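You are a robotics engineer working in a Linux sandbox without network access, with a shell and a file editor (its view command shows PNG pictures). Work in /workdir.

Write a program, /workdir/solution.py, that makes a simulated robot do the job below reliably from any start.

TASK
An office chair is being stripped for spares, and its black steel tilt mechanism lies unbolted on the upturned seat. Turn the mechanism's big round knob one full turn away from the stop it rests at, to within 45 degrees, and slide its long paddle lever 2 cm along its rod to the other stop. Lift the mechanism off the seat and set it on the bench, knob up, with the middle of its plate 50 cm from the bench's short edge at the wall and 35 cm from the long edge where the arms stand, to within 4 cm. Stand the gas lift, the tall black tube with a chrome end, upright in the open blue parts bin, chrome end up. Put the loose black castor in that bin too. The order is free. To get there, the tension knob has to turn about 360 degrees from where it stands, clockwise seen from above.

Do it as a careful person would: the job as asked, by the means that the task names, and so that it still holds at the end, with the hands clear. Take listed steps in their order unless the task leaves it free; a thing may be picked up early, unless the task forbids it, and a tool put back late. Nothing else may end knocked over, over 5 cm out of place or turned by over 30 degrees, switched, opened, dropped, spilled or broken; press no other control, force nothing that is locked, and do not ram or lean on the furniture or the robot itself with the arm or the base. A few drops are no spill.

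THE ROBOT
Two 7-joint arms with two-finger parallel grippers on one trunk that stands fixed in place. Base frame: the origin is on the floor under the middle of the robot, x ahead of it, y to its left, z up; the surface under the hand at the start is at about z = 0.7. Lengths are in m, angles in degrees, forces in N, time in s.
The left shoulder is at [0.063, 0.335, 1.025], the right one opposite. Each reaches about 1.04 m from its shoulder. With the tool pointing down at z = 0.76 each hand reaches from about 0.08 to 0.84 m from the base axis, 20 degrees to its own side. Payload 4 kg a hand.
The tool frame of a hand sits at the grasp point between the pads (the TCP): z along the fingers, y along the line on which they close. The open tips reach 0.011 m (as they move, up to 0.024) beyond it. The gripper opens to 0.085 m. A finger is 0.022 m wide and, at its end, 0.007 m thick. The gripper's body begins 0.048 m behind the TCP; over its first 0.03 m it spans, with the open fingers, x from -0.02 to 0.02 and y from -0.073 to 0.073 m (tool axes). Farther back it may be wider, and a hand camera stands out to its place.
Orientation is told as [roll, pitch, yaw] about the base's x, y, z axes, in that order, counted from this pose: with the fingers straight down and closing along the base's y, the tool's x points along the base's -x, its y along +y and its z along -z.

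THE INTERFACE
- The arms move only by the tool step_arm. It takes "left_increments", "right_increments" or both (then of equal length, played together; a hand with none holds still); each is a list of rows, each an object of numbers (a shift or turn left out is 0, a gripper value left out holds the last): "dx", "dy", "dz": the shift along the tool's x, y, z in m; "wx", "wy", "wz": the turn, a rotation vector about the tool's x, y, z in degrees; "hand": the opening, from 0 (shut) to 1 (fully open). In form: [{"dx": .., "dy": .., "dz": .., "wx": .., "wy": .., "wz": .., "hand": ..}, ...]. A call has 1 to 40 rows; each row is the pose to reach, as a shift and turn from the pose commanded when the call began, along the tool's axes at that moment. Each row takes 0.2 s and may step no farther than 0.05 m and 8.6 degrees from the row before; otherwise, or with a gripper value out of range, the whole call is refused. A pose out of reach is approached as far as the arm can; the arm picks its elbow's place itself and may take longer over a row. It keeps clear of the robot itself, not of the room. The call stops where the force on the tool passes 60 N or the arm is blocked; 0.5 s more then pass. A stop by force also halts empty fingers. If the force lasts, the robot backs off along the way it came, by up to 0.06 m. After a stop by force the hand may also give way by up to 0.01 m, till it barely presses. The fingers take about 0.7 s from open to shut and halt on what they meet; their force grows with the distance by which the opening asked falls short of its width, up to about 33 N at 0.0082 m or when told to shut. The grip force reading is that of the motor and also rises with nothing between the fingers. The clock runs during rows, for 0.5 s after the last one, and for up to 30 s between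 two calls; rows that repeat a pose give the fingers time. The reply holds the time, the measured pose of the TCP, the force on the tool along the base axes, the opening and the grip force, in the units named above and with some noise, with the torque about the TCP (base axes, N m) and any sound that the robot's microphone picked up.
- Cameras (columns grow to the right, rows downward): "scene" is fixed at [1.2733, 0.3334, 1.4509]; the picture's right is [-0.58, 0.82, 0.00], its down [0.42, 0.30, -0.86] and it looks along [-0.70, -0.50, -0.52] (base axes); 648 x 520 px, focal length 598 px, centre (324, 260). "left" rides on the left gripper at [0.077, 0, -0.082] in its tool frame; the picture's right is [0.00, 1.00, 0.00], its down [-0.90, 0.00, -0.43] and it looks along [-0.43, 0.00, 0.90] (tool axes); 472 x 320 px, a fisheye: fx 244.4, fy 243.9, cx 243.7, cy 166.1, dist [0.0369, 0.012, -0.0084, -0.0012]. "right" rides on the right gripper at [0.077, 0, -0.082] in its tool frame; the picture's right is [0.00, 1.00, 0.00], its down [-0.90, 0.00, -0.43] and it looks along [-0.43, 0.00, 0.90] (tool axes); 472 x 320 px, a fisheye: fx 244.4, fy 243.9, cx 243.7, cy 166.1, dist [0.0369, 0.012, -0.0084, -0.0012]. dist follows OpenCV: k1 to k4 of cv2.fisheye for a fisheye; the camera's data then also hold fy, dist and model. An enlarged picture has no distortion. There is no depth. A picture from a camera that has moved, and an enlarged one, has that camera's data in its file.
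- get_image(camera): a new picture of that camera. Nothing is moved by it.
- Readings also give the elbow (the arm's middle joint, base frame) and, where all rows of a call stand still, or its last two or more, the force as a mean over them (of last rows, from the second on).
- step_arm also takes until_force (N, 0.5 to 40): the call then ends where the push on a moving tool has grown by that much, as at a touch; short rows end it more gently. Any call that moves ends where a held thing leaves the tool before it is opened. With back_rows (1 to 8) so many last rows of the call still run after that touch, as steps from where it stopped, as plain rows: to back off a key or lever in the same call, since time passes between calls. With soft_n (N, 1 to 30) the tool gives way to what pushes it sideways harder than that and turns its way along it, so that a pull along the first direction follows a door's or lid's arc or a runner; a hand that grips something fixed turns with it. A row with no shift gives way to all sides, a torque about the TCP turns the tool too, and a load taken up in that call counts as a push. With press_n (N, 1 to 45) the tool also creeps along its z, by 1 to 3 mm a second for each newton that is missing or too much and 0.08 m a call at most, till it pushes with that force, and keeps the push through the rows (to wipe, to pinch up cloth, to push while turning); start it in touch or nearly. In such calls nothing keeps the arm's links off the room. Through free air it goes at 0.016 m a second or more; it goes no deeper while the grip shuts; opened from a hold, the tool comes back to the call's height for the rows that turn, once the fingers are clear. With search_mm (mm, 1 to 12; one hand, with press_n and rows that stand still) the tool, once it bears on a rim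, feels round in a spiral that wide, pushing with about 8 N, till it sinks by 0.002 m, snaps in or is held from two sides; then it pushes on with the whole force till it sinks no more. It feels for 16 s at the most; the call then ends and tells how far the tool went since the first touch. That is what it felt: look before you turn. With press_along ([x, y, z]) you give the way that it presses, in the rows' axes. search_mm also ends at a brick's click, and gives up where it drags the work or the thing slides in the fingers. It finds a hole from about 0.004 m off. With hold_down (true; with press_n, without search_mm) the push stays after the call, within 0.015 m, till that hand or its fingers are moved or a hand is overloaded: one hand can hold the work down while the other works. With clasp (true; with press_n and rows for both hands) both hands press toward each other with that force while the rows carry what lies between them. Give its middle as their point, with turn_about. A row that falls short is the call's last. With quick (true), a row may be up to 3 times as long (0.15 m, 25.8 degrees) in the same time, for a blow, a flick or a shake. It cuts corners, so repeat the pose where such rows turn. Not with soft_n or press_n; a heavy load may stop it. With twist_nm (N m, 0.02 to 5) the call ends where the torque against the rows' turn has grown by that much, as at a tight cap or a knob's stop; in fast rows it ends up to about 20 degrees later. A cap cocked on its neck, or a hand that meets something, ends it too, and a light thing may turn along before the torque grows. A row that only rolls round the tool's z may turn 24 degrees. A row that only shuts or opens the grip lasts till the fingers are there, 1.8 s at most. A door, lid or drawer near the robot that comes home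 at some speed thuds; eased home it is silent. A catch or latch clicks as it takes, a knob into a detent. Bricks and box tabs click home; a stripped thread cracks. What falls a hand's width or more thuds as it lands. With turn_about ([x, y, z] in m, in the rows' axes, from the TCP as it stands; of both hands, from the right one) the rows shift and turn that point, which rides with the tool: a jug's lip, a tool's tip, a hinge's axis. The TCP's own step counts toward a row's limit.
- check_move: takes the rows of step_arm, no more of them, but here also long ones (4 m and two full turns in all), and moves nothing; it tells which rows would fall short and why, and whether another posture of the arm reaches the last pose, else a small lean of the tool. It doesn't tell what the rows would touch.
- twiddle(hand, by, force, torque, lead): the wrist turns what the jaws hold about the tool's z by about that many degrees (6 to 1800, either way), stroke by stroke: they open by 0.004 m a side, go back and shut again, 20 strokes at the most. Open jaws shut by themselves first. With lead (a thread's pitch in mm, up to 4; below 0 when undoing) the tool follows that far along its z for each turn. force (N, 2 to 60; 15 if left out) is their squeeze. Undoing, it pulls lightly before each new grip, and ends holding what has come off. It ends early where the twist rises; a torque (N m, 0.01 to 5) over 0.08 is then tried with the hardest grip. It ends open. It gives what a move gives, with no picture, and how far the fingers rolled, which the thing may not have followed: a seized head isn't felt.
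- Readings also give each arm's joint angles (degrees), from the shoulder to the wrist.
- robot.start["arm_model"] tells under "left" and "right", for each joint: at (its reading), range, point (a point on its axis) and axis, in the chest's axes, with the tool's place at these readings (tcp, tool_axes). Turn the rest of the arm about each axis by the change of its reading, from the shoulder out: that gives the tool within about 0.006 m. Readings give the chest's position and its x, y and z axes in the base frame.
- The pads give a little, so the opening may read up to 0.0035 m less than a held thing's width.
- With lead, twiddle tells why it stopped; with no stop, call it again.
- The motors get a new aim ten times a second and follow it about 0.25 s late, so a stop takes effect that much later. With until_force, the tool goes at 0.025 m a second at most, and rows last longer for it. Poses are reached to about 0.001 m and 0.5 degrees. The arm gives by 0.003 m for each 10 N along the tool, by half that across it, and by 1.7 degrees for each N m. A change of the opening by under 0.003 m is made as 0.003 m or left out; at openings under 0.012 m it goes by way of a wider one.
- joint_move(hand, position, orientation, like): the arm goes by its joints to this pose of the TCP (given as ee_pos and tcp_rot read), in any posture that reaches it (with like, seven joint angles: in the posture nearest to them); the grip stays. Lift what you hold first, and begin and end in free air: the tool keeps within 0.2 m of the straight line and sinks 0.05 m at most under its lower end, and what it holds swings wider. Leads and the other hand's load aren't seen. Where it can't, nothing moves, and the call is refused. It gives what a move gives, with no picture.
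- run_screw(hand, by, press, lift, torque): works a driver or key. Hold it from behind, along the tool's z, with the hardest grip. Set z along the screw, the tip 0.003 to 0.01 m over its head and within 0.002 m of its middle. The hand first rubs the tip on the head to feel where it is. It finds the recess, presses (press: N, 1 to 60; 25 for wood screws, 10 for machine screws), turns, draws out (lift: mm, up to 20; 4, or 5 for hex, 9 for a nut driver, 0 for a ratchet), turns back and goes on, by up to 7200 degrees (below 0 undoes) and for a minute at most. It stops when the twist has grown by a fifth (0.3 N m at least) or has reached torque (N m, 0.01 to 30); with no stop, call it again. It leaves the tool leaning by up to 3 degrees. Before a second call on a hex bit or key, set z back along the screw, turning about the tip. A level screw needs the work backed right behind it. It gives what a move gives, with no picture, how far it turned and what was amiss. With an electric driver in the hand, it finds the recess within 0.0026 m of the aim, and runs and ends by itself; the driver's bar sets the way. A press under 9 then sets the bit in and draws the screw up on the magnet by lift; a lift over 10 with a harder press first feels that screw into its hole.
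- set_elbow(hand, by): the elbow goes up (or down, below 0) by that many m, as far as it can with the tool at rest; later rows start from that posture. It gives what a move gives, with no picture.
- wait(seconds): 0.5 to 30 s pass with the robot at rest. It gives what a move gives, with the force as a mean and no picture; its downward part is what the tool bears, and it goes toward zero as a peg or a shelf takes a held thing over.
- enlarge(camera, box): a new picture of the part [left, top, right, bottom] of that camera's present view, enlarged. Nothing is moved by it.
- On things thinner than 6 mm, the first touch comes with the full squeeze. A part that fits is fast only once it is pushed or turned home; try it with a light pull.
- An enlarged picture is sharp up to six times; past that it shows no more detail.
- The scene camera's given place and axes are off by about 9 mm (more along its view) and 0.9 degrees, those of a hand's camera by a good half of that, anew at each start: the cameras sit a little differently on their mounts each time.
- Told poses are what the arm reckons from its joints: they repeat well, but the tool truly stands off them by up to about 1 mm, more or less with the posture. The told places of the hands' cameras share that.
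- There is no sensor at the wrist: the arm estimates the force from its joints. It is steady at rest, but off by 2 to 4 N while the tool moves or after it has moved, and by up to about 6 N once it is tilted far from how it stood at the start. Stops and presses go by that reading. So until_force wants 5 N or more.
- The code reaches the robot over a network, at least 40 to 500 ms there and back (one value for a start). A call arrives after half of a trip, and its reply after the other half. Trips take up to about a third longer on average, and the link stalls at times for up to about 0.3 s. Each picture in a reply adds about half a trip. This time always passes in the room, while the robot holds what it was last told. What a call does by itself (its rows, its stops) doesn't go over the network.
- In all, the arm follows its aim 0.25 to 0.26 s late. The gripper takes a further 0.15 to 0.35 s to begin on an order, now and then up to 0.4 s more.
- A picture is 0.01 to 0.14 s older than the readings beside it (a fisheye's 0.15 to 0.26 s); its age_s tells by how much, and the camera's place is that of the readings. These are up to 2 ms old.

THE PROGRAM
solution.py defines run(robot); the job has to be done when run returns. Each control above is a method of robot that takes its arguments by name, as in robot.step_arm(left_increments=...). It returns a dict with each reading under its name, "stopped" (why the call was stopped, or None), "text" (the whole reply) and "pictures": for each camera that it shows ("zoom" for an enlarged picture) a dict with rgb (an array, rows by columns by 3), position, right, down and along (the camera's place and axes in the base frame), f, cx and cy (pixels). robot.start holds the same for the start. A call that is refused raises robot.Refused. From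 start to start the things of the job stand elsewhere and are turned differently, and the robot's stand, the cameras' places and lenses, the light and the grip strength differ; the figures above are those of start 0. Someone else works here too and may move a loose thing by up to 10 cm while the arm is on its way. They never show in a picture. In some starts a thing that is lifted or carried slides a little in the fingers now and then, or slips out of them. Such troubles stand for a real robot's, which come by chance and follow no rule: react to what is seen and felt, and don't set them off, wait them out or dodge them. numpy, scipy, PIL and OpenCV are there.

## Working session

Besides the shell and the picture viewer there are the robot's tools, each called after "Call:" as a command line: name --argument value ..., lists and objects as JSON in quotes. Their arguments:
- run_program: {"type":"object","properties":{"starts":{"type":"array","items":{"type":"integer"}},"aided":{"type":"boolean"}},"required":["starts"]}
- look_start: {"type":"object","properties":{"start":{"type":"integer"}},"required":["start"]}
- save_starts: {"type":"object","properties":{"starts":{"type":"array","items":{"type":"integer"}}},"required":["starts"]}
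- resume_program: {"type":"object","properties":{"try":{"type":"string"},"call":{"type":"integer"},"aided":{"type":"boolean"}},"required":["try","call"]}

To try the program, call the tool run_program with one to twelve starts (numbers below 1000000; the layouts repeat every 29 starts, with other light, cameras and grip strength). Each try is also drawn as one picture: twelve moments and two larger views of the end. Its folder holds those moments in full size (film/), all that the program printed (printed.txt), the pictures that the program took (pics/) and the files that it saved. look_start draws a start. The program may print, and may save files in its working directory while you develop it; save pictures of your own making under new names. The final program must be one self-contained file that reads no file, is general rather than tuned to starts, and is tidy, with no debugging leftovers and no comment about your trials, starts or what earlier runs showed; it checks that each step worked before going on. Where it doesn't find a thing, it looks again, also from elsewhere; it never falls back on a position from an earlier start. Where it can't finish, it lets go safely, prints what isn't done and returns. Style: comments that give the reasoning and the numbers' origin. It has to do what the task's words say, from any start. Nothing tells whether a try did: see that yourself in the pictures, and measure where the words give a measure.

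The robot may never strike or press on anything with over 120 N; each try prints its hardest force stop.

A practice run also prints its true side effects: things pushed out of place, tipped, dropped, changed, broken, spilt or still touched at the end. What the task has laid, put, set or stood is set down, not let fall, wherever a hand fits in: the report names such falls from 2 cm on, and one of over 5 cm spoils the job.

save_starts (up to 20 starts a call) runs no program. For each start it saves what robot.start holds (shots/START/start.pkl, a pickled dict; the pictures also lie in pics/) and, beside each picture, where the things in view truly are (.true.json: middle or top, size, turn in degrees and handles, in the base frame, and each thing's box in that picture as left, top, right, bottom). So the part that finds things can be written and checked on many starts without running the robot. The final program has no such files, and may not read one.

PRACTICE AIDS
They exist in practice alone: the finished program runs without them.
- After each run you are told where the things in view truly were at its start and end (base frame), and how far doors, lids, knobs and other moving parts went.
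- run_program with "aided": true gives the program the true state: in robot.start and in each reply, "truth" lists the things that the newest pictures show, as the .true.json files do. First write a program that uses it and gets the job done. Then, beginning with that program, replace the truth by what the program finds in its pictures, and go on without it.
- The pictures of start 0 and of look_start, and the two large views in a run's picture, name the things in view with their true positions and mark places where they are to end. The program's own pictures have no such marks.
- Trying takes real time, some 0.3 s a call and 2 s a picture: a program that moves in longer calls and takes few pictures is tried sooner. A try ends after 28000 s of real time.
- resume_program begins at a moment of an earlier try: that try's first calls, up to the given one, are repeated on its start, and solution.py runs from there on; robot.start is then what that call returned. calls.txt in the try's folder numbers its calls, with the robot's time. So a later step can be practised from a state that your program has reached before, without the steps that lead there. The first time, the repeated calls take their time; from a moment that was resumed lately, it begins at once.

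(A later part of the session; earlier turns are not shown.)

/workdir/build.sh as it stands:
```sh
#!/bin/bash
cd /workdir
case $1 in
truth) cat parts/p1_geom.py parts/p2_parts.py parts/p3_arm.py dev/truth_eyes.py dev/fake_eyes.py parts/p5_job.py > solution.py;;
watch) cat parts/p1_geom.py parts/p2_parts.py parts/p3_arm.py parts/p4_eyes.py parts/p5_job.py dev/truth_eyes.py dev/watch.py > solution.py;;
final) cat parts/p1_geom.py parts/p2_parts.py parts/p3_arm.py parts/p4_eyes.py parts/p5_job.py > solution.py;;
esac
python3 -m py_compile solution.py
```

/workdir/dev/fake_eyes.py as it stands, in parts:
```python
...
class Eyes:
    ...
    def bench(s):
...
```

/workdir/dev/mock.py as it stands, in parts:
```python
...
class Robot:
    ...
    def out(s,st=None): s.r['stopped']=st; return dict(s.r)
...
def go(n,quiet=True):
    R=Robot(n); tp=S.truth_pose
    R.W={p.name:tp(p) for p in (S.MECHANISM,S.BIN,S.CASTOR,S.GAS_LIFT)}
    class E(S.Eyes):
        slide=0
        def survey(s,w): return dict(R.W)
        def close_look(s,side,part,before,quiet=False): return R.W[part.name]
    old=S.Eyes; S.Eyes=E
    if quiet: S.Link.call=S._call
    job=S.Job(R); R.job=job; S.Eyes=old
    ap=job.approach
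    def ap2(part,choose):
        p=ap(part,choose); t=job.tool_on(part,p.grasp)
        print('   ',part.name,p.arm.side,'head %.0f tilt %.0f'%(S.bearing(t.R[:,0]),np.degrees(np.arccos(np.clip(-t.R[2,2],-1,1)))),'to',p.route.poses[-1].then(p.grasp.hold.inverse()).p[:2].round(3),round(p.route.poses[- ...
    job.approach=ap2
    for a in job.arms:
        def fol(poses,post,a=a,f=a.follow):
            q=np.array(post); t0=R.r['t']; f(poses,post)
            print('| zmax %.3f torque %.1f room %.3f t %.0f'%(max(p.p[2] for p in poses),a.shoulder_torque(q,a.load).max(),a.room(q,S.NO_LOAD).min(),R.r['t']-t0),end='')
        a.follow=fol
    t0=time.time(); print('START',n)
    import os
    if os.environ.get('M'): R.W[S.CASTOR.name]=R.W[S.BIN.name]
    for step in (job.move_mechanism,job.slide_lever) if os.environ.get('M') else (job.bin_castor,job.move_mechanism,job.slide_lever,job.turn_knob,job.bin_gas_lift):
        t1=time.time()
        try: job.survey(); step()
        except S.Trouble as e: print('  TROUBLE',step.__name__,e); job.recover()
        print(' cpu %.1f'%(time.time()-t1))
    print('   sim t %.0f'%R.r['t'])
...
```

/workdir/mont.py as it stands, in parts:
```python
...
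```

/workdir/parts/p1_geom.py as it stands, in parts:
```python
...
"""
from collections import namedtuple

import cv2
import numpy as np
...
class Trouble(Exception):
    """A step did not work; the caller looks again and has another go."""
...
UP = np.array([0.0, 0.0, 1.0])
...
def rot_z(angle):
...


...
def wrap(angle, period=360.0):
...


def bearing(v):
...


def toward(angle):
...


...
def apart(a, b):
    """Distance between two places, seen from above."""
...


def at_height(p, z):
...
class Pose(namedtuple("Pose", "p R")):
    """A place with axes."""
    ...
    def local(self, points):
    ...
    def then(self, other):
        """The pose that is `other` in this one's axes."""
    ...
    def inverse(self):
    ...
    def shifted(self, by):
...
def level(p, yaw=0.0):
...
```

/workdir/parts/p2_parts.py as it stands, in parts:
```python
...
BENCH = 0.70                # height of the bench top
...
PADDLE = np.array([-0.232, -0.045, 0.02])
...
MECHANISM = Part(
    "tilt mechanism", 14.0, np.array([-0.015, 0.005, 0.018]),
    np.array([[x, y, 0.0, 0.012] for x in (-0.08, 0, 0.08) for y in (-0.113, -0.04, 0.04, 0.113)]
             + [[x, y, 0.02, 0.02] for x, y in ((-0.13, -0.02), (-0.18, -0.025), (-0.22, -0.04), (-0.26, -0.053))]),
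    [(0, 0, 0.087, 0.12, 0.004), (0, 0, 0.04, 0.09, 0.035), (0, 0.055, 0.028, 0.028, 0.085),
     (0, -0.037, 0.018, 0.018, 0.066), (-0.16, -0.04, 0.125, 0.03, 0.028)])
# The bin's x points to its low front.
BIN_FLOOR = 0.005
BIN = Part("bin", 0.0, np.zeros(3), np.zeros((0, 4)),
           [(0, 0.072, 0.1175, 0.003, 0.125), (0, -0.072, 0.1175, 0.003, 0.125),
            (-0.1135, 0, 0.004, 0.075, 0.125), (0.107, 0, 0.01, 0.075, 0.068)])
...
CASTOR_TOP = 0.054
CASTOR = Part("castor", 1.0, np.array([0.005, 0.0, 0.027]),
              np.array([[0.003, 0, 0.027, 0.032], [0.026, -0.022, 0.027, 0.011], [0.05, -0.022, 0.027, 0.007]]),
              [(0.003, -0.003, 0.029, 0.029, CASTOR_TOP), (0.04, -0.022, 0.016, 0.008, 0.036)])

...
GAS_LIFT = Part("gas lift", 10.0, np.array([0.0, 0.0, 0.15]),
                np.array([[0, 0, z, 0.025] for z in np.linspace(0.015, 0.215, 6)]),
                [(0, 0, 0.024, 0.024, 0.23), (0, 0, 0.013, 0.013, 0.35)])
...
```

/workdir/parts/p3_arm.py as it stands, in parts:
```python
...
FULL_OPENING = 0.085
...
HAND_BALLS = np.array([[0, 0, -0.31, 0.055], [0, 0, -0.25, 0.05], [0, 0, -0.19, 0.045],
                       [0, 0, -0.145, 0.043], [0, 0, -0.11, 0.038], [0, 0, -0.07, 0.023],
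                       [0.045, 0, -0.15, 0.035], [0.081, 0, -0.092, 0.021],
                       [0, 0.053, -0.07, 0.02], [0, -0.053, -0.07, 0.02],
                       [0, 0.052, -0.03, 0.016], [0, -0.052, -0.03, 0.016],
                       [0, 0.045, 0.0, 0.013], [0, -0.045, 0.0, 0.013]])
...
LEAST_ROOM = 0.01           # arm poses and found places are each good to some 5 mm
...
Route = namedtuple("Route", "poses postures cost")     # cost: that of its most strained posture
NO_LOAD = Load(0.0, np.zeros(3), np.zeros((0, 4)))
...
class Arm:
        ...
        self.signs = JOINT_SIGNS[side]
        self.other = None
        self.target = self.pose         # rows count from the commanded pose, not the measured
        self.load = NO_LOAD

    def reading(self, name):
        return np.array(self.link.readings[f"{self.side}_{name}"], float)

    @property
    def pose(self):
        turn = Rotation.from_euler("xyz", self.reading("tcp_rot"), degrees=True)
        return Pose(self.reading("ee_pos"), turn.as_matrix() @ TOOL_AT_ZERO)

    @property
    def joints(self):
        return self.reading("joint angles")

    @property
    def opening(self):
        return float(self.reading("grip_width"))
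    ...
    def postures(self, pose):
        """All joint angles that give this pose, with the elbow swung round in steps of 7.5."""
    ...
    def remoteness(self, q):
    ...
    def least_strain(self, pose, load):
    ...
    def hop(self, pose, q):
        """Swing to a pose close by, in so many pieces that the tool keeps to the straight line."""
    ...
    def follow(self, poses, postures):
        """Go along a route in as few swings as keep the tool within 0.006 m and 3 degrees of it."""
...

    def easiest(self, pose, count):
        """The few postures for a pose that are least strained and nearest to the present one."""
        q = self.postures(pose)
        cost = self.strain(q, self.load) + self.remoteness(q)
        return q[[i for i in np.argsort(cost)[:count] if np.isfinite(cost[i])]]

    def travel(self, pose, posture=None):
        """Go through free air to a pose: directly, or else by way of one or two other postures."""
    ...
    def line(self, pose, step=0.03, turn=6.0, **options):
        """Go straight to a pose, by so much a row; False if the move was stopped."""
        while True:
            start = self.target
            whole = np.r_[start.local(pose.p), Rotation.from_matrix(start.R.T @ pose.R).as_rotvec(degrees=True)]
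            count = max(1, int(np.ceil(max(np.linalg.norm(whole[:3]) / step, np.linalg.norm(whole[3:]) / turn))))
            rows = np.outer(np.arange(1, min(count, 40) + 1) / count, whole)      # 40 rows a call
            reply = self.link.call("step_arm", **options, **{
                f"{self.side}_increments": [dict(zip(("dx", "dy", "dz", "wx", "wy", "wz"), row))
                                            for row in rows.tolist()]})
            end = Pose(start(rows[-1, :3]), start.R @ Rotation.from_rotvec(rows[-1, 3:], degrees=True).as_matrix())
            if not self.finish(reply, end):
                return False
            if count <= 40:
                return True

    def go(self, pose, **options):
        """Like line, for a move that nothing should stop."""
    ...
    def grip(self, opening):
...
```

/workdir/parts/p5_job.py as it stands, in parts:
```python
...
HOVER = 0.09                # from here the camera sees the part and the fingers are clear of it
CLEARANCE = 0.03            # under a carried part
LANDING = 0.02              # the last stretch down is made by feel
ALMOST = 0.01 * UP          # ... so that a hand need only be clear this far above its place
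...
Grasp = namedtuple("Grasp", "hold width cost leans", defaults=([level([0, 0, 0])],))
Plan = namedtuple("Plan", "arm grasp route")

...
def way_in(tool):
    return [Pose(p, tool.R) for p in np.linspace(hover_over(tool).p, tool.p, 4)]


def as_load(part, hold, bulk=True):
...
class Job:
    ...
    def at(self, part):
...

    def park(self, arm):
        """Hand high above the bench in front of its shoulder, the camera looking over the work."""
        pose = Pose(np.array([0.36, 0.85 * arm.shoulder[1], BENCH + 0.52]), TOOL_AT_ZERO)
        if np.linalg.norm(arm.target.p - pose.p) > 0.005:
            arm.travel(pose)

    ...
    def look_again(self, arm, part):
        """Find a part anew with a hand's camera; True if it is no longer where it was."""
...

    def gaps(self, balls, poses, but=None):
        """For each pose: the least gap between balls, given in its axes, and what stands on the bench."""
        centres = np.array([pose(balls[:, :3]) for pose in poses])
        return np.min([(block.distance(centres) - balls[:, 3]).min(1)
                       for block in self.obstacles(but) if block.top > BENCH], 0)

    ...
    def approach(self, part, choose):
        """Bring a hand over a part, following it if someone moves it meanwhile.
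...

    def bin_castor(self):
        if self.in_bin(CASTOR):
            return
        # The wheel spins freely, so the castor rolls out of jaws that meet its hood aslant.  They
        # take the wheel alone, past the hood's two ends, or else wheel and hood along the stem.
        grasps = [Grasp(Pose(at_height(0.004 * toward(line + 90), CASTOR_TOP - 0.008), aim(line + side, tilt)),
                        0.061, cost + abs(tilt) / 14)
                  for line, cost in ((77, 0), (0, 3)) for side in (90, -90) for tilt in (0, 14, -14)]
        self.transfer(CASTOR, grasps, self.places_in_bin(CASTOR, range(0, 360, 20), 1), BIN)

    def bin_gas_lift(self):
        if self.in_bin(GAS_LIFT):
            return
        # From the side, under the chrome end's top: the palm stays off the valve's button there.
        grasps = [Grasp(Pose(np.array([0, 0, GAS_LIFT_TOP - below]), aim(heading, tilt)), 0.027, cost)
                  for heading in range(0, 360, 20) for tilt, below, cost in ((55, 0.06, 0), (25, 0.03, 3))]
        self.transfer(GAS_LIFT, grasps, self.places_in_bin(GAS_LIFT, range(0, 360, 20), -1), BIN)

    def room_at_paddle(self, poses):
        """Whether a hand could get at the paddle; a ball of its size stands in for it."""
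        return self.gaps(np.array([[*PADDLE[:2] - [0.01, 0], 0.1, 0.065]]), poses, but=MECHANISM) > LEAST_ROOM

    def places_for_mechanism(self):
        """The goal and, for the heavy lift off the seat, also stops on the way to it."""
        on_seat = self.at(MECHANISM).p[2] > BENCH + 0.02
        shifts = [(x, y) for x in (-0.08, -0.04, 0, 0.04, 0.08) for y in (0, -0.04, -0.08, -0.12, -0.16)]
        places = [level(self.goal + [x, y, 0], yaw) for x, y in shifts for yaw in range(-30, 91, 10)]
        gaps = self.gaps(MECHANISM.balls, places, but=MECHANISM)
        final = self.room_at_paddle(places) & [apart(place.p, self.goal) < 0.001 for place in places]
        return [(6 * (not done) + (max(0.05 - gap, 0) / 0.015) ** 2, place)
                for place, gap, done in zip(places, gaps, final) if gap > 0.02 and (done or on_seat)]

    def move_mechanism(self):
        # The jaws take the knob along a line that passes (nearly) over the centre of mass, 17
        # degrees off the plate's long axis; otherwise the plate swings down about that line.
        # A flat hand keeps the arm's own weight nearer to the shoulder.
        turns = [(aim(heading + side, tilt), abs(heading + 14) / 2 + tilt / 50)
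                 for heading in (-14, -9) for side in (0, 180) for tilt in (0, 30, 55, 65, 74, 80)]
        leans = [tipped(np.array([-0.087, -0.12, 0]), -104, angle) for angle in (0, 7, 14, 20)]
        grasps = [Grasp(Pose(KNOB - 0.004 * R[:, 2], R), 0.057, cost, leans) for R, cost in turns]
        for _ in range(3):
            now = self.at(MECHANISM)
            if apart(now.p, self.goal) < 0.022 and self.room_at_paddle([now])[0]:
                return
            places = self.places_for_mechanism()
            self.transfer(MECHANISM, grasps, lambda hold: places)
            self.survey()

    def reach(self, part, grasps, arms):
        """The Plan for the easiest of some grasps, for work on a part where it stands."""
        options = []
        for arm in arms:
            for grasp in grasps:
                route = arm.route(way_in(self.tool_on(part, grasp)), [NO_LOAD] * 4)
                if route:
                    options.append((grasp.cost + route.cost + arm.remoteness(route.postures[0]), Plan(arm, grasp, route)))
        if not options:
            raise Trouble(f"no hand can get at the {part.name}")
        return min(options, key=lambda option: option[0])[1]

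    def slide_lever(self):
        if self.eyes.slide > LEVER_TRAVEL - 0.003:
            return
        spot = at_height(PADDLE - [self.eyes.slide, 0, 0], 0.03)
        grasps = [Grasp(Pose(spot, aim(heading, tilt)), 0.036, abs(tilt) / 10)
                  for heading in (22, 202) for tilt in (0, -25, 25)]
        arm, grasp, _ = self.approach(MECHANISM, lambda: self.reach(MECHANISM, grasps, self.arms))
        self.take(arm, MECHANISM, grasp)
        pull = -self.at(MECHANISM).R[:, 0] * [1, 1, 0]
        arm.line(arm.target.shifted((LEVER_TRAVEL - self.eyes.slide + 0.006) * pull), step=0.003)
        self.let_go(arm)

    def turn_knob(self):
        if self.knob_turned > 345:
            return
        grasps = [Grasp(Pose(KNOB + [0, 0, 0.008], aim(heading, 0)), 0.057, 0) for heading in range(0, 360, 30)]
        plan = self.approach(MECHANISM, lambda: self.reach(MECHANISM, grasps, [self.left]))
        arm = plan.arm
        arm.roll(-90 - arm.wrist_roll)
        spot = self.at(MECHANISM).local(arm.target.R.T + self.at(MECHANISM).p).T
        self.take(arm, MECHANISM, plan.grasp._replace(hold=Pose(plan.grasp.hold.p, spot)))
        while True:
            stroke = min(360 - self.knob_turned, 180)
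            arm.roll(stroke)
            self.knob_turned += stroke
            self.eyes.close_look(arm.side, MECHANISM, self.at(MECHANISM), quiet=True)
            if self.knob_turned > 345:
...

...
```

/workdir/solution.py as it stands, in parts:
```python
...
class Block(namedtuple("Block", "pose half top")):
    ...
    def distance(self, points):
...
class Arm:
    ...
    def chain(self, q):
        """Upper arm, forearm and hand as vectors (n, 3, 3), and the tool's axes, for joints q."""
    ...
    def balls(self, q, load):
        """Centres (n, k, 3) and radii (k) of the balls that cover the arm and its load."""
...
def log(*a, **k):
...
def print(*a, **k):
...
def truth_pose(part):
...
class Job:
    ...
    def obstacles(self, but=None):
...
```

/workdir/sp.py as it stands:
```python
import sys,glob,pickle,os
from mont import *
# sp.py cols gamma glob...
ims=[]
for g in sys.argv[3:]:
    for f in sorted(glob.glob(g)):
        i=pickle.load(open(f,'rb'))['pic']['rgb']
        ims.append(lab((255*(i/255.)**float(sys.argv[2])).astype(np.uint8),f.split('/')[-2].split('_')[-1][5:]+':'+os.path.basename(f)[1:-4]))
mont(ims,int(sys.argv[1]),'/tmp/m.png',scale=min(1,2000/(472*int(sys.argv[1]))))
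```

```bash
cd /workdir; sed -n '/STEP move_mech/,/STEP slide/p' runs/012_start2/log.txt | cut -c1-230 | head -19; python3 - <<'E'
import sys,pickle,numpy as np
sys.path[:0]=['.','dev']
import solution as S, mock
R=mock.Robot(2); job=S.Job(R); job.where={p.name:S.truth_pose(p) for p in (S.MECHANISM,S.BIN,S.CASTOR,S.GAS_LIFT)}
a=job.right; job.in_hand=S.MECHANISM
import re
for l in open('runs/012_start2/log.txt'):
    m=re.match(r'\s+(\d+)\s+\S+ (\S+) r .* q (\[.*?\])',l)
    if m and 28<=int(m[1])<=50:
        q=np.array(eval(m[3]),float); c,r=a.balls(q,S.NO_LOAD); links=a.chain(q)[0][0]
        g=np.array([b.distance(c)[0]-r for b in job.obstacles()]); i=np.unravel_index(g.argmin(),g.shape)
        print(m[1],m[2],q,'elbow',(a.shoulder+links[0]).round(3),'room',g.min().round(3),i)
E
rm -f log.txt
```

```text
STEP move_mechanism
   28   64.2 joint l [0.36, 0.2805, 1.2201] [0, 0, 0] F [0.3, -1.5, 0.2] T [0.3, -0.06, -0.02] w 0.0852 0.1 q [-58, 21, -100, 73, 21, 110, 144] 
   29   65.4 wait l [0.3602, 0.2806, 1.22] [0, 0, 0] F [0.3, -1.7, 0.2] T [0.33, -0.04, -0.03] w 0.0852 0.2 q [-58, 21, -100, 73, 21, 110, 144] 
   32   83.5 joint r [0.8448, 0.0062, 0.9772] [-53, 32, 129] F [-1.4, -1.0, 0.7] T [-0.06, 0.02, -0.11] w 0.0852 0.0 q [47, 55, 44, 73, -99, 16, 17] 
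   33   86.4 joint r [0.8636, -0.1072, 0.8932] [-1, 80, 165] F [-0.3, -0.5, 0.6] T [-0.09, 0.15, -0.18] w 0.0852 0.0 q [62, 94, 85, 75, -81, 4, -12] 
   34   87.5 wait r [0.8636, -0.1072, 0.8931] [-1, 80, 165] F [-0.4, -0.6, 0.5] T [-0.1, 0.14, -0.17] w 0.0852 0.0 q [62, 94, 85, 75, -81, 4, -12] 
   36   88.6 step_ r [0.8636, -0.1072, 0.8932] [-1, 80, 165] F [-0.3, -0.6, 0.6] T [-0.09, 0.15, -0.17] w 0.0852 0.0 q [62, 94, 85, 75, -81, 4, -12] 
   37   93.9 step_ r [0.9211, -0.111, 0.8519] [-11, 81, 156] F [-0.4, -0.3, 1.8] T [-0.11, 0.37, -0.15] w 0.0852 0.0 q [54, 106, 100, 60, -67, 13, -45] stopped in row 18 (right hand): the arm was blocked (forearm on something outs
        truth {'bin': (0.454, -0.151, 0.762, -117.0, 0), 'cas': (0.456, -0.131, 0.731, 144.0, 90)}
move_mechanism: the right arm stopped short: stopped in row 18 (right hand): the arm was blocked (forearm on something outside); the commanded pose is now the measured one
STEP move_mechanism
   38  100.5 joint r [0.3604, -0.2807, 1.2197] [0, 0, 0] F [-0.3, 0.6, -0.3] T [0.01, -0.07, 0.15] w 0.0852 0.0 q [86, 20, 114, 76, -20, 111, -159] 
   39  101.7 wait r [0.3605, -0.2804, 1.2197] [0, 0, 0] F [-0.1, 0.5, -0.5] T [0.0, -0.02, 0.11] w 0.0852 0.1 q [86, 20, 114, 76, -20, 111, -159] 
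   42  115.2 joint r [0.5972, -0.3363, 1.309] [-82, 9, 24] F [0.0, -0.5, 0.8] T [-0.04, 0.13, -0.16] w 0.0852 0.1 q [71, 42, 78, 74, 38, 69, -163] 
   43  119.5 joint r [0.8639, -0.107, 0.8922] [0, 80, 166] F [0.1, -0.5, 0.3] T [-0.08, 0.16, -0.07] w 0.0852 0.0 q [62, 91, 79, 75, 29, 2, -118] 
   44  120.6 wait r [0.8638, -0.107, 0.8927] [0, 80, 165] F [0.2, -0.4, 0.3] T [-0.09, 0.17, -0.08] w 0.0852 0.1 q [62, 91, 79, 75, 29, 2, -118] 
   46  121.7 step_ r [0.8638, -0.1071, 0.8926] [0, 80, 165] F [0.2, -0.4, 0.3] T [-0.09, 0.16, -0.08] w 0.0852 0.1 q [62, 91, 79, 75, 29, 2, -118] 
   47  125.9 step_ r [0.9202, -0.121, 0.8234] [0, 80, 165] F [0.6, -1.5, 1.5] T [-0.08, 0.36, 0.13] w 0.0852 0.0 q [52, 98, 79, 58, 26, 8, -119] 
   48  127.9 step_ r [0.9198, -0.1196, 0.8233] [-1, 80, 165] F [-2.1, 0.7, 0.6] T [-0.35, 0.18, 0.15] w 0.0568 38.8 q [52, 98, 79, 58, 26, 8, -119] 
32 joint [ 47.  55.  44.  73. -99.  16.  17.] elbow [ 0.295 -0.078  1.266] room 0.2 (np.int64(1), np.int64(3))
33 joint [ 62.  94.  85.  75. -81.   4. -12.] elbow [0.257 0.041 0.995] room 0.105 (np.int64(4), np.int64(13))
34 wait [ 62.  94.  85.  75. -81.   4. -12.] elbow [0.257 0.041 0.995] room 0.105 (np.int64(4), np.int64(13))
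36 step_ [ 62.  94.  85.  75. -81.   4. -12.] elbow [0.257 0.041 0.995] room 0.105 (np.int64(4), np.int64(13))
37 step_ [ 54. 106. 100.  60. -67.  13. -45.] elbow [ 0.298 -0.003  0.909] room 0.035 (np.int64(4), np.int64(9))
38 joint [  86.   20.  114.   76.  -20.  111. -159.] elbow [ 0.07  -0.186  1.42 ] room 0.121 (np.int64(1), np.int64(7))
39 wait [  86.   20.  114.   76.  -20.  111. -159.] elbow [ 0.07  -0.186  1.42 ] room 0.121 (np.int64(1), np.int64(7))
42 joint [  71.   42.   78.   74.   38.   69. -163.] elbow [ 0.152 -0.064  1.338] room 0.108 (np.int64(1), np.int64(6))
43 joint [  62.   91.   79.   75.   29.    2. -118.] elbow [0.258 0.041 1.017] room 0.101 (np.int64(4), np.int64(13))
44 wait [  62.   91.   79.   75.   29.    2. -118.] elbow [0.258 0.041 1.017] room 0.101 (np.int64(4), np.int64(13))
46 step_ [  62.   91.   79.   75.   29.    2. -118.] elbow [0.258 0.041 1.017] room 0.101 (np.int64(4), np.int64(13))
47 step_ [  52.   98.   79.   58.   26.    8. -119.] elbow [ 0.317 -0.002  0.966] room 0.061 (np.int64(4), np.int64(11))
48 step_ [  52.   98.   79.   58.   26.    8. -119.] elbow [ 0.317 -0.002  0.966] room 0.061 (np.int64(4), np.int64(11))
49 joint [  53.  100.   83.   59.    5.    7. -101.] elbow [0.309 0.001 0.952] room 0.054 (np.int64(4), np.int64(10))
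50 joint [ 53.  98.  83.  63. -23.   2. -78.] elbow [0.311 0.003 0.966] room 0.066 (np.int64(4), np.int64(11))
```

```bash
cd /workdir
python3 - <<'E'
p='parts/p5_job.py'; s=open(p).read()
a=s.index("    def gaps(self"); b=s.index("    def bin_castor")
new='''    def gaps(self, centres, radii, but=None):
        """For each set of balls (n, k, 3): the least gap to what stands on the bench."""
        return np.min([(block.distance(np.asarray(centres)) - radii).min(-1)
                       for block in self.obstacles(but) if block.top > BENCH], 0)

    def part_gaps(self, part, poses):
        return self.gaps([pose(part.balls[:, :3]) for pose in poses], part.balls[:, 3], but=part)

    # -- planning a carry

    def carry_route(self, arm, part, grasp, place, first, bound):
        """The Route that takes a part to just above a Place, if it costs less than `bound`.

        The way runs up, round the shoulder and down, as low as it can: the lower, the less harm
        is done if the part slips.  Unless the part is held already, the way in comes before it.
        """
        hold, leans, goal = grasp.hold, grasp.leans, place.pose
        load, weight = as_load(part, hold), as_load(part, hold, bulk=False)
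        held = arm.load is not NO_LOAD
        start = arm.target.then(hold.inverse()) if held else self.resting(part)
        lead = [arm.target] if held else way_in(start.then(hold))
        ends = np.array([start.p, goal.p]) - arm.shoulder
        reach, angle = np.hypot(ends[:, 0], ends[:, 1]), bearing(ends)
        sweep = angle[1] - angle[0]
        turn = sweep + wrap(goal.yaw - start.yaw - sweep)
        steps = int(max(apart(start.p, goal.p) / 0.035, abs(turn) / 10)) + 1
        low = goal.shifted(place.landing * UP)
        lowest = max(self.at(part).p[2] + CLEARANCE, goal.p[2] + CLEARANCE, low.p[2])

        def column(pose, z):
            heights = np.linspace(pose.p[2], z, int(np.ceil(abs(z - pose.p[2]) / 0.035)) + 1)
            return [level(at_height(pose.p, height), pose.yaw) for height in heights[1:]]

        best = None
        for extra in np.arange(0, 0.16, 0.025):
            height, penalty = lowest + extra, 60 * extra
            if penalty >= (best.cost if best else bound):
                break
            across = [level(at_height(arm.shoulder + np.interp(s, [0, 1], reach) * toward(angle[0] + s * sweep),
                                      height), start.yaw + s * turn) for s in np.linspace(0, 1, steps + 1)[1:]]
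            # 0.015 m lower, for what the part may sag or slide in the fingers.
            if self.part_gaps(part, [pose.shifted(-0.015 * UP).then(leans[-1]) for pose in across]).min() < LEAST_ROOM:
                continue
            up = [start.then(lean) for lean in leans[1:]] + [pose.then(leans[-1]) for pose in column(start, height)]
            down = [pose.then(leans[-1]) for pose in column(across[-1], low.p[2])]
            down += [low.then(lean) for lean in leans[-2::-1]]
            by_feel = column(low, goal.p[2] + ALMOST[2])
            poses = up + [pose.then(leans[-1]) for pose in across] + down + by_feel
            loads = [weight] * len(lead + up) + [load] * len(across) + [weight] * len(down + by_feel)
            route = arm.route(lead + [pose.then(hold) for pose in poses], loads, first)
            if route and route.cost + penalty < (best.cost if best else bound):
                best = Route(route.poses[:-len(by_feel)], route.postures[:-len(by_feel)], route.cost + penalty)
        return best

    def plan_carry(self, part, places, picks, from_here):
        """The best Plan among some picks (arm, grasp) and the Places that go with each hold.

        The strain at a way's two ends is quick to find and bounds its cost, so that only the
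        promising ways need be worked out.
        """
        def strain(arm, grasp, pose):
            return arm.least_strain(pose.shifted(ALMOST).then(grasp.hold), as_load(part, grasp.hold, bulk=False))

        start = self.resting(part)
        rated = [(0.0 if from_here else strain(arm, grasp, start), arm, grasp) for arm, grasp in picks]
        options = []
        for at_start, arm, grasp in sorted(rated, key=lambda pick: pick[0] + pick[2].cost)[:12]:
            for place in places(grasp.hold) if np.isfinite(at_start) else []:
                cost = place.cost + grasp.cost + abs(wrap(place.pose.yaw - start.yaw)) / 90
                options.append((cost + max(at_start, strain(arm, grasp, place.pose)), cost, arm, grasp, place))
        best, least = None, np.inf
        for count, (bound, cost, arm, grasp, place) in enumerate(sorted(options, key=lambda option: option[0])):
            if bound >= least or count > (25 if best else 150):
                break
            route = self.carry_route(arm, part, grasp, place, arm.joints if from_here else None, least - cost)
            if route:
                best, least = Plan(arm, grasp, route, place), cost + route.cost
        if best is None:
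            raise Trouble(f"there is no free way to carry the {part.name}")
        return best

    def plan_reach(self, part, picks, from_here, dislike=lambda arm, q: 0.0):
        """The Plan for the easiest of some picks, for work on a part where it stands."""
        options = []
        for arm, grasp in picks:
            route = arm.route(way_in(self.resting(part).then(grasp.hold)), [NO_LOAD] * WAY_IN,
                              arm.joints if from_here else None)
            if route:
                cost = grasp.cost + route.cost + arm.remoteness(route.postures[0]) + dislike(arm, route.postures[-1])
                options.append((cost, Plan(arm, grasp, route, None)))
        if not options:
            raise Trouble(f"no hand can get at the {part.name}")
        return min(options, key=lambda option: option[0])[1]

    # -- taking and putting

    def take(self, part, grasps, planner):
        """Bring a hand over a part, following it if someone moves it meanwhile, and grip it.

        planner(picks, from_here) gives a Plan for the part as it is known; the last is returned.
        """
        for _ in range(4):
            self.in_hand = part
            arm, grasp, route, _ = planner([(arm, grasp) for arm in self.arms for grasp in grasps], False)
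            self.in_hand = None
            self.park(arm.other)
            arm.travel(route.poses[0], route.postures[0])
            if not self.look_again(arm, part):
                break
        else:
            raise Trouble(f"the {part.name} does not stay put")
        self.in_hand = part
        plan = planner([(arm, grasp)], True)
        arm.close_in(plan.route.poses[:WAY_IN], plan.route.postures[:WAY_IN])
        arm.grip(0.0)
        self.check_hold(arm, part, grasp)
        return plan

    def check_hold(self, arm, part, grasp):
        if abs(arm.opening - grasp.width) > 0.008:
            raise Trouble(f"the {part.name} is not in the jaws (they read {arm.opening:.3f} m)")

    def let_go(self, arm):
        """Open and back away, first by a little only so that the fingers touch nothing beside."""
        arm.load = NO_LOAD
        arm.grip(arm.opening + 0.016)
        way_out = way_in(arm.target)[-2::-1]
        route = arm.route(way_out, [NO_LOAD] * len(way_out), arm.joints)
        if route:
            arm.follow(route.poses, route.postures)
        else:
            arm.go(way_out[-1], step=0.02)
        arm.grip(FULL_OPENING)
        self.in_hand = None

    def set_down(self, arm, part, place):
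        """Lower till the support bears the part's weight and a little more; False if that is too soon.

        A part that has slid in the fingers lands up to 0.02 m early.
        """
        start = arm.target
        if arm.line(start.shifted(-(place.landing + 0.015) * UP), step=0.004, until_force=part.weight + 6):
            raise Trouble(f"the {part.name} met nothing to stand on")
        if start.p[2] - arm.pose.p[2] > place.landing - 0.022:
            return True
        arm.go(start)
        return False

    def transfer(self, part, grasps, places, landmark=None):
        """Pick a part up and set it down at one of `places`, which may depend on a `landmark`."""
        taken = []

        def planner(picks, from_here):
            return self.plan_carry(part, lambda hold: [place for place in places(hold) if all(
                apart(place.pose.p, spot) > 0.015 for spot in taken)], picks, from_here)

        arm, grasp, route, place = self.take(part, grasps, planner)
        arm.load = as_load(part, grasp.hold)
        arm.follow(route.poses[WAY_IN:], route.postures[WAY_IN:])
        for _ in range(4):
            self.check_hold(arm, part, grasp)
            if landmark is None or not self.look_again(arm, landmark):
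                if self.set_down(arm, part, place):
                    break
                taken.append(place.pose.p)
            _, _, route, place = planner([(arm, grasp)], True)
            arm.follow(route.poses, route.postures)
        else:
            raise Trouble(f"the {part.name} finds no place to stand")
        self.where[part.name] = arm.pose.then(grasp.hold.inverse())
        self.let_go(arm)

    # -- the steps

    def places_in_bin(self, part, wanted_gap, forward):
        """Places on the bin's floor where part and hand have room; `forward` draws them to its front."""
        def places(hold):
            bin_pose = self.at(BIN)
            balls = np.vstack([part.balls, np.c_[hold(HAND_BALLS[:, :3]) + ALMOST, HAND_BALLS[:, 3]]])
            spots = np.array([[x, y, BIN_FLOOR] for x in np.arange(-0.08, 0.071, 0.01)
                              for y in np.arange(-0.03, 0.031, 0.01)])
            rated = []
            for yaw in bin_pose.yaw + np.arange(0, 360, 20):
                gaps = self.gaps(Pose(bin_pose(spots)[:, None], rot_z(yaw))(balls[:, :3]), balls[:, 3])
                costs = np.where(gaps > 0.006, (np.maximum(wanted_gap - gaps, 0) / 0.004) ** 2, np.inf)
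                costs += forward * (0.07 - spots[:, 0])
                rated += [Place(level(bin_pose(spots[i]), yaw), BIN_RIM, costs[i])
                          for i in np.argsort(costs)[:2] if np.isfinite(costs[i])]
            return rated
        return places

'''
s=s[:a]+new+s[b:]
s=s.replace('''Plan = namedtuple("Plan", "arm grasp route")''','''# landing: from how high above its pose the part is lowered by feel.
Place = namedtuple("Place", "pose landing cost")
Plan = namedtuple("Plan", "arm grasp route place")''')
s=s.replace("tool.p, 4)]","tool.p, WAY_IN)]").replace("CLEARANCE = 0.03 ","WAY_IN = 4                  # poses from the hover to the grasp\nCLEARANCE = 0.03 ")
s=s.replace('''    def park(self''','''    def resting(self, part):
        return level(self.at(part).p, self.at(part).yaw)

    def park(self''')
s=s.replace("self.places_in_bin(CASTOR, range(0, 360, 20), 1)","self.places_in_bin(CASTOR, 0.02, 100)").replace("self.places_in_bin(GAS_LIFT, range(0, 360, 20), -1)","self.places_in_bin(GAS_LIFT, 0.032, 0)")
a=s.index("    def room_at_paddle"); b=s.index("    def move_mechanism")
s=s[:a]+'''    def room_at_paddle(self, poses):
        """Whether a hand could get at the paddle; a ball of its size stands in for it."""
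        spot = at_height(PADDLE - [0.01, 0, 0], 0.1)
        return self.gaps([pose([spot]) for pose in poses], 0.065, but=MECHANISM) > LEAST_ROOM

    def places_for_mechanism(self):
        """Places at the goal and, for the heavy lift off the seat, also stops on the way to it."""
        shifts = [(0, 0), (0, -0.012), (0.012, 0), (0, 0.012), (-0.012, 0)]
        if self.at(MECHANISM).p[2] > BENCH + 0.02:
            shifts += [(x, y) for x in (-0.08, -0.04, 0, 0.04, 0.08) for y in (-0.04, -0.08, -0.12, -0.16)]
        poses = [level(self.goal + [x, y, 0], yaw) for x, y in shifts for yaw in range(-30, 91, 10)]
        places = []
        for pose, gap, free in zip(poses, self.part_gaps(MECHANISM, poses), self.room_at_paddle(poses)):
            off = apart(pose.p, self.goal)
            if gap > 0.012 and (free or off > 0.02):
                places.append(Place(pose, LANDING, (6 if off > 0.02 else 60 * off) + (max(0.05 - gap, 0) / 0.015) ** 2))
        return places

'''+s[b:]
s=s.replace("if apart(now.p, self.goal) < 0.022 and","if apart(now.p, self.goal) < 0.026 and")
a=s.index("    def reach(self"); b=s.index("    def slide_lever")
s=s[:a]+s[b:]
s=s.replace('''        arm, grasp, _ = self.approach(MECHANISM, lambda: self.reach(MECHANISM, grasps, self.arms))
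        self.take(arm, MECHANISM, grasp)
''','''        arm = self.take(MECHANISM, grasps, partial(self.plan_reach, MECHANISM)).arm
''')
a=s.index("        plan = self.approach(MECHANISM, lambda: self.reach(MECHANISM, grasps, [self.left]))"); b=s.index("        while True:\n            stroke")
s=s[:a]+'''        arm = self.take(MECHANISM, grasps, partial(
            self.plan_reach, MECHANISM, dislike=lambda arm, q: (arm.roll_of(q) + 90) ** 2 / 200)).arm
'''+s[b:]
s=s.replace("stroke = min(360 - self.knob_turned, 180)","stroke = min(360 - self.knob_turned, 180, 160 - arm.roll_of(arm.joints))")
open(p,'w').write(s)

p='parts/p3_arm.py'; s=open(p).read()
s=s.replace('''    @property
    def wrist_roll(self):
        return self.joints[6] * self.signs[6]
''','''    def roll_of(self, q):
        return q[6] * self.signs[6]
''')
s=s.replace('''    def easiest(''','''    def close_in(self, poses, postures):
        """Go along a route in short hops, feeling after each whether the fingers have met something.

        Rows would not do here: with the wrist nearly straight they throw the elbow about.
        """
        free = self.reading("contact_force")
        for pose, q in zip(poses, postures):
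            self.hop(pose, q)
            if np.linalg.norm(self.reading("contact_force") - free) > 15:
                raise Trouble(f"the {self.side} hand met something on its way in")

    def easiest(''')
open(p,'w').write(s)
p='parts/p1_geom.py'; s=open(p).read()
s=s.replace("from collections import namedtuple\n","from collections import namedtuple\nfrom functools import partial\n")
open(p,'w').write(s)
p='parts/p2_parts.py'; s=open(p).read()
s=s.replace("BIN_FLOOR = 0.005\n","BIN_FLOOR, BIN_RIM = 0.005, 0.125\n").replace("(0.003, -0.003, 0.029, 0.029, CASTOR_TOP)","(0.002, -0.002, 0.031, 0.031, CASTOR_TOP)").replace("[[0.003, 0, 0.027, 0.032]","[[0.002, -0.002, 0.027, 0.033]")
open(p,'w').write(s)

p='dev/mock.py'; s=open(p).read()
a=s.index("    ap=job.approach"); b=s.index("    for a in job.arms:")
s=s[:a]+'''    ap=job.take
    def ap2(part,grasps,planner):
        p=ap(part,grasps,planner); t=p.grasp.hold
        print('   ',part.name,p.arm.side,'head %.0f tilt %.0f'%(S.bearing(t.R[:,0]),np.degrees(np.arccos(np.clip(-t.R[2,2],-1,1)))),end=' ')
        if p.place: print('to',(R.W['bin'].local(p.place.pose.p) if part is not S.MECHANISM else p.place.pose.p-job.goal)[:2].round(3),round(p.place.pose.yaw),'pc %.1f'%p.place.cost,end=' ')
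        print('cost %.1f'%p.route.cost,end=' '); return p
    job.take=ap2
'''+s[b:]
s=s.replace("            print('| zmax","            if a.load is not S.NO_LOAD: print('| zmax")
open(p,'w').write(s)
E
./build.sh truth; (timeout 550 python3 dev/mock.py 2 4 19 13 5 > /tmp/a.txt 2>&1 &  timeout 550 python3 dev/mock.py 18 15 24 0 > /tmp/b.txt 2>&1; wait); cat /tmp/a.txt /tmp/b.txt; rm -f log.txt
```

```text
START 2
    castor left head 167 tilt 0 to [ 0.02 -0.02] -108 pc 5.2 cost 6.4 | zmax 0.901 torque 23.8 room 0.043 t 9 cpu 7.5
    tilt mechanism right head -14 tilt 80 to [ 0.08 -0.16] 30 pc 6.0 cost 19.7 | zmax 0.940 torque 35.4 room 0.048 t 19    tilt mechanism left head -14 tilt 30 to [0. 0.] 30 pc 0.0 cost 2.4 | zmax 0.884 torque 32.6 room 0.072 t 17 cpu 59.3
    tilt mechanism right head -158 tilt 0 cost 5.8  cpu 0.5
    tilt mechanism left head 60 tilt 0 cost 0.5  cpu 0.5
    gas lift right head -20 tilt 55 to [-0.06 -0.02] -8 pc 4.0 cost 3.6 | zmax 1.165 torque 12.5 room 0.067 t 10 cpu 4.3
   sim t 248
START 4
    castor right head 167 tilt 0 to [ 0.02 -0.02] -88 pc 5.2 cost 7.6 | zmax 0.926 torque 25.8 room 0.053 t 10 cpu 12.0
    tilt mechanism right head -14 tilt 80 to [0. 0.] 60 pc 0.0 cost 11.1 | zmax 0.940 torque 34.3 room 0.029 t 15 cpu 44.3
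    tilt mechanism right head -158 tilt 0 cost 5.4  cpu 0.2
    tilt mechanism left head -30 tilt 0 cost 0.4  cpu 0.2
    gas lift right head -60 tilt 55 to [-0.06 -0.02] -8 pc 4.0 cost 3.6 | zmax 1.165 torque 15.7 room 0.086 t 8 cpu 4.0
   sim t 197
START 19
    castor right head 167 tilt 0 to [0.02 0.02] -172 pc 5.3 cost 7.7 | zmax 0.926 torque 25.8 room 0.053 t 8 cpu 10.3
    tilt mechanism right head -14 tilt 74 to [0. 0.] 50 pc 0.0 cost 12.2 | zmax 0.940 torque 34.5 room 0.025 t 15 cpu 46.9
    tilt mechanism right head -158 tilt 0 cost 5.4  cpu 0.2
    tilt mechanism left head -0 tilt 0 cost 0.4  cpu 0.2
    gas lift right head -60 tilt 55 to [-0.06 -0.01] 8 pc 3.5 cost 3.5 | zmax 1.165 torque 17.6 room 0.094 t 7 cpu 4.9
   sim t 182
START 13
    castor left head 90 tilt 14 to [0.02 0.01] -171 pc 5.0 cost 8.1 | zmax 0.926 torque 16.8 room 0.043 t 7 cpu 10.8
    tilt mechanism right head -14 tilt 74 to [ 0.04 -0.08] 50 pc 6.4 cost 11.2 | zmax 0.940 torque 34.1 room 0.022 t 14    tilt mechanism left head -14 tilt 0 to [0. 0.] 60 pc 0.0 cost 2.5 | zmax 0.884 torque 32.5 room 0.072 t 12 cpu 38.1
    tilt mechanism right head -158 tilt 0 cost 5.5  cpu 0.2
    tilt mechanism left head 60 tilt 0 cost 0.4  cpu 0.2
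    gas lift right head 80 tilt 55 to [-0.06  0.02] 9 pc 4.0 cost 3.5 | zmax 1.165 torque 19.0 room 0.126 t 9 cpu 5.5
   sim t 210
START 5
    castor left head 167 tilt 14 to [0.02 0.02] 114 pc 5.2 cost 6.3 | zmax 0.901 torque 22.5 room 0.047 t 10 cpu 9.9
    tilt mechanism right head -14 tilt 74 to [ 0.    -0.012] 70 pc 0.7 cost 10.2 | zmax 0.940 torque 34.7 room 0.022 t 22 cpu 23.2
    tilt mechanism right head -158 tilt 0 cost 5.5  cpu 0.2
    tilt mechanism left head -0 tilt 0 cost 0.4  cpu 0.2
    gas lift right head -40 tilt 55 to [-0.06 -0.01] -6 pc 3.5 cost 3.5 | zmax 1.165 torque 21.6 room 0.063 t 8 cpu 5.0
   sim t 199
START 18
    castor left head 167 tilt 0 to [0.02 0.02] 172 pc 5.3 cost 7.7 | zmax 0.926 torque 16.9 room 0.030 t 7 cpu 7.5
    tilt mechanism left head -14 tilt 80 to [0. 0.] -10 pc 0.0 cost 11.0 | zmax 0.940 torque 34.7 room 0.039 t 27 cpu 46.8
    tilt mechanism left head -158 tilt 25 cost 5.1  cpu 0.1
    tilt mechanism left head -30 tilt 0 cost 0.5  cpu 0.2
    gas lift left head -100 tilt 55 to [-0.06 -0.01] -8 pc 3.5 cost 2.7 | zmax 1.140 torque 19.7 room 0.057 t 8 cpu 6.7
   sim t 180
START 15
    castor left head 167 tilt 14 to [0.02 0.01] 99 pc 5.0 cost 7.1 | zmax 0.926 torque 17.8 room 0.023 t 16 cpu 11.4
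    tilt mechanism right head -14 tilt 55 to [-0.04 -0.08] 90 pc 6.2 cost 4.9 | zmax 0.942 torque 33.6 room 0.036 t 34    tilt mechanism left head 166 tilt 0 to [0. 0.] 90 pc 0.0 cost 2.4 | zmax 0.884 torque 29.1 room 0.072 t 12 cpu 33.1
    tilt mechanism right head -158 tilt 0 cost 5.6  cpu 0.2
    tilt mechanism left head -30 tilt 0 cost 0.3  cpu 0.2
    gas lift right head 100 tilt 55 to [-0.06  0.02] -1 pc 5.6 cost 3.6 | zmax 1.165 torque 20.0 room 0.075 t 8 cpu 4.1
   sim t 233
START 24
    castor left head 90 tilt 14 to [ 0.02 -0.01] -179 pc 5.0 cost 8.5 | zmax 0.926 torque 19.6 room 0.042 t 7 cpu 11.7
    tilt mechanism right head -14 tilt 65 to [ 0.08 -0.12] 60 pc 9.6 cost 8.7 | zmax 0.941 torque 34.2 room 0.024 t 17    tilt mechanism left head -14 tilt 30 to [0. 0.] 90 pc 0.0 cost 3.3 | zmax 0.884 torque 32.4 room 0.072 t 15 cpu 54.0
    tilt mechanism left head 22 tilt 0 cost 5.4  cpu 0.1
    tilt mechanism left head 150 tilt 0 cost 0.4  cpu 0.2
    gas lift right head 80 tilt 55 to [-0.07  0.03] 1 pc 20.3 cost 3.5 | zmax 1.165 torque 15.6 room 0.100 t 9 cpu 4.2
   sim t 209
START 0
    castor right head 167 tilt 0 to [0.02 0.02] 106 pc 5.3 cost 6.2 | zmax 0.901 torque 24.4 room 0.053 t 7 cpu 7.9
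    tilt mechanism right head -14 tilt 74 to [ 0.    -0.012] 70 pc 0.7 cost 4.0 | zmax 0.940 torque 32.8 room 0.045 t 17 cpu 26.3
    tilt mechanism right head -158 tilt 0 cost 5.3  cpu 0.2
    tilt mechanism left head -30 tilt 0 cost 0.4  cpu 0.2
    gas lift right head 60 tilt 55 to [-0.06 -0.01] 6 pc 3.5 cost 3.6 | zmax 1.165 torque 16.2 room 0.092 t 9 cpu 4.7
   sim t 186
```

```bash
cd /workdir; python3 - <<'E'
p='parts/p5_job.py'; s=open(p).read()
s=s.replace('''            for yaw in bin_pose.yaw + np.arange(0, 360, 20):
''','''            for turn in np.arange(0, 360, 20):
                yaw = bin_pose.yaw + turn
                rear = (part.balls[:, :3] @ rot_z(turn)[0] - part.balls[:, 3]).min()
''').replace("costs += forward * (0.07 - spots[:, 0])","costs += forward * (0.04 - spots[:, 0] - rear)")
open(p,'w').write(s)
E
./build.sh truth; python3 sp.py 4 0.8 'runs/012_start19/p00[1456]*' 'runs/012_start5/p00[1456]*' 'runs/012_start24/p00[1456]*' 'runs/012_start18/p00[1456]*'
```

```text
(no output)
```

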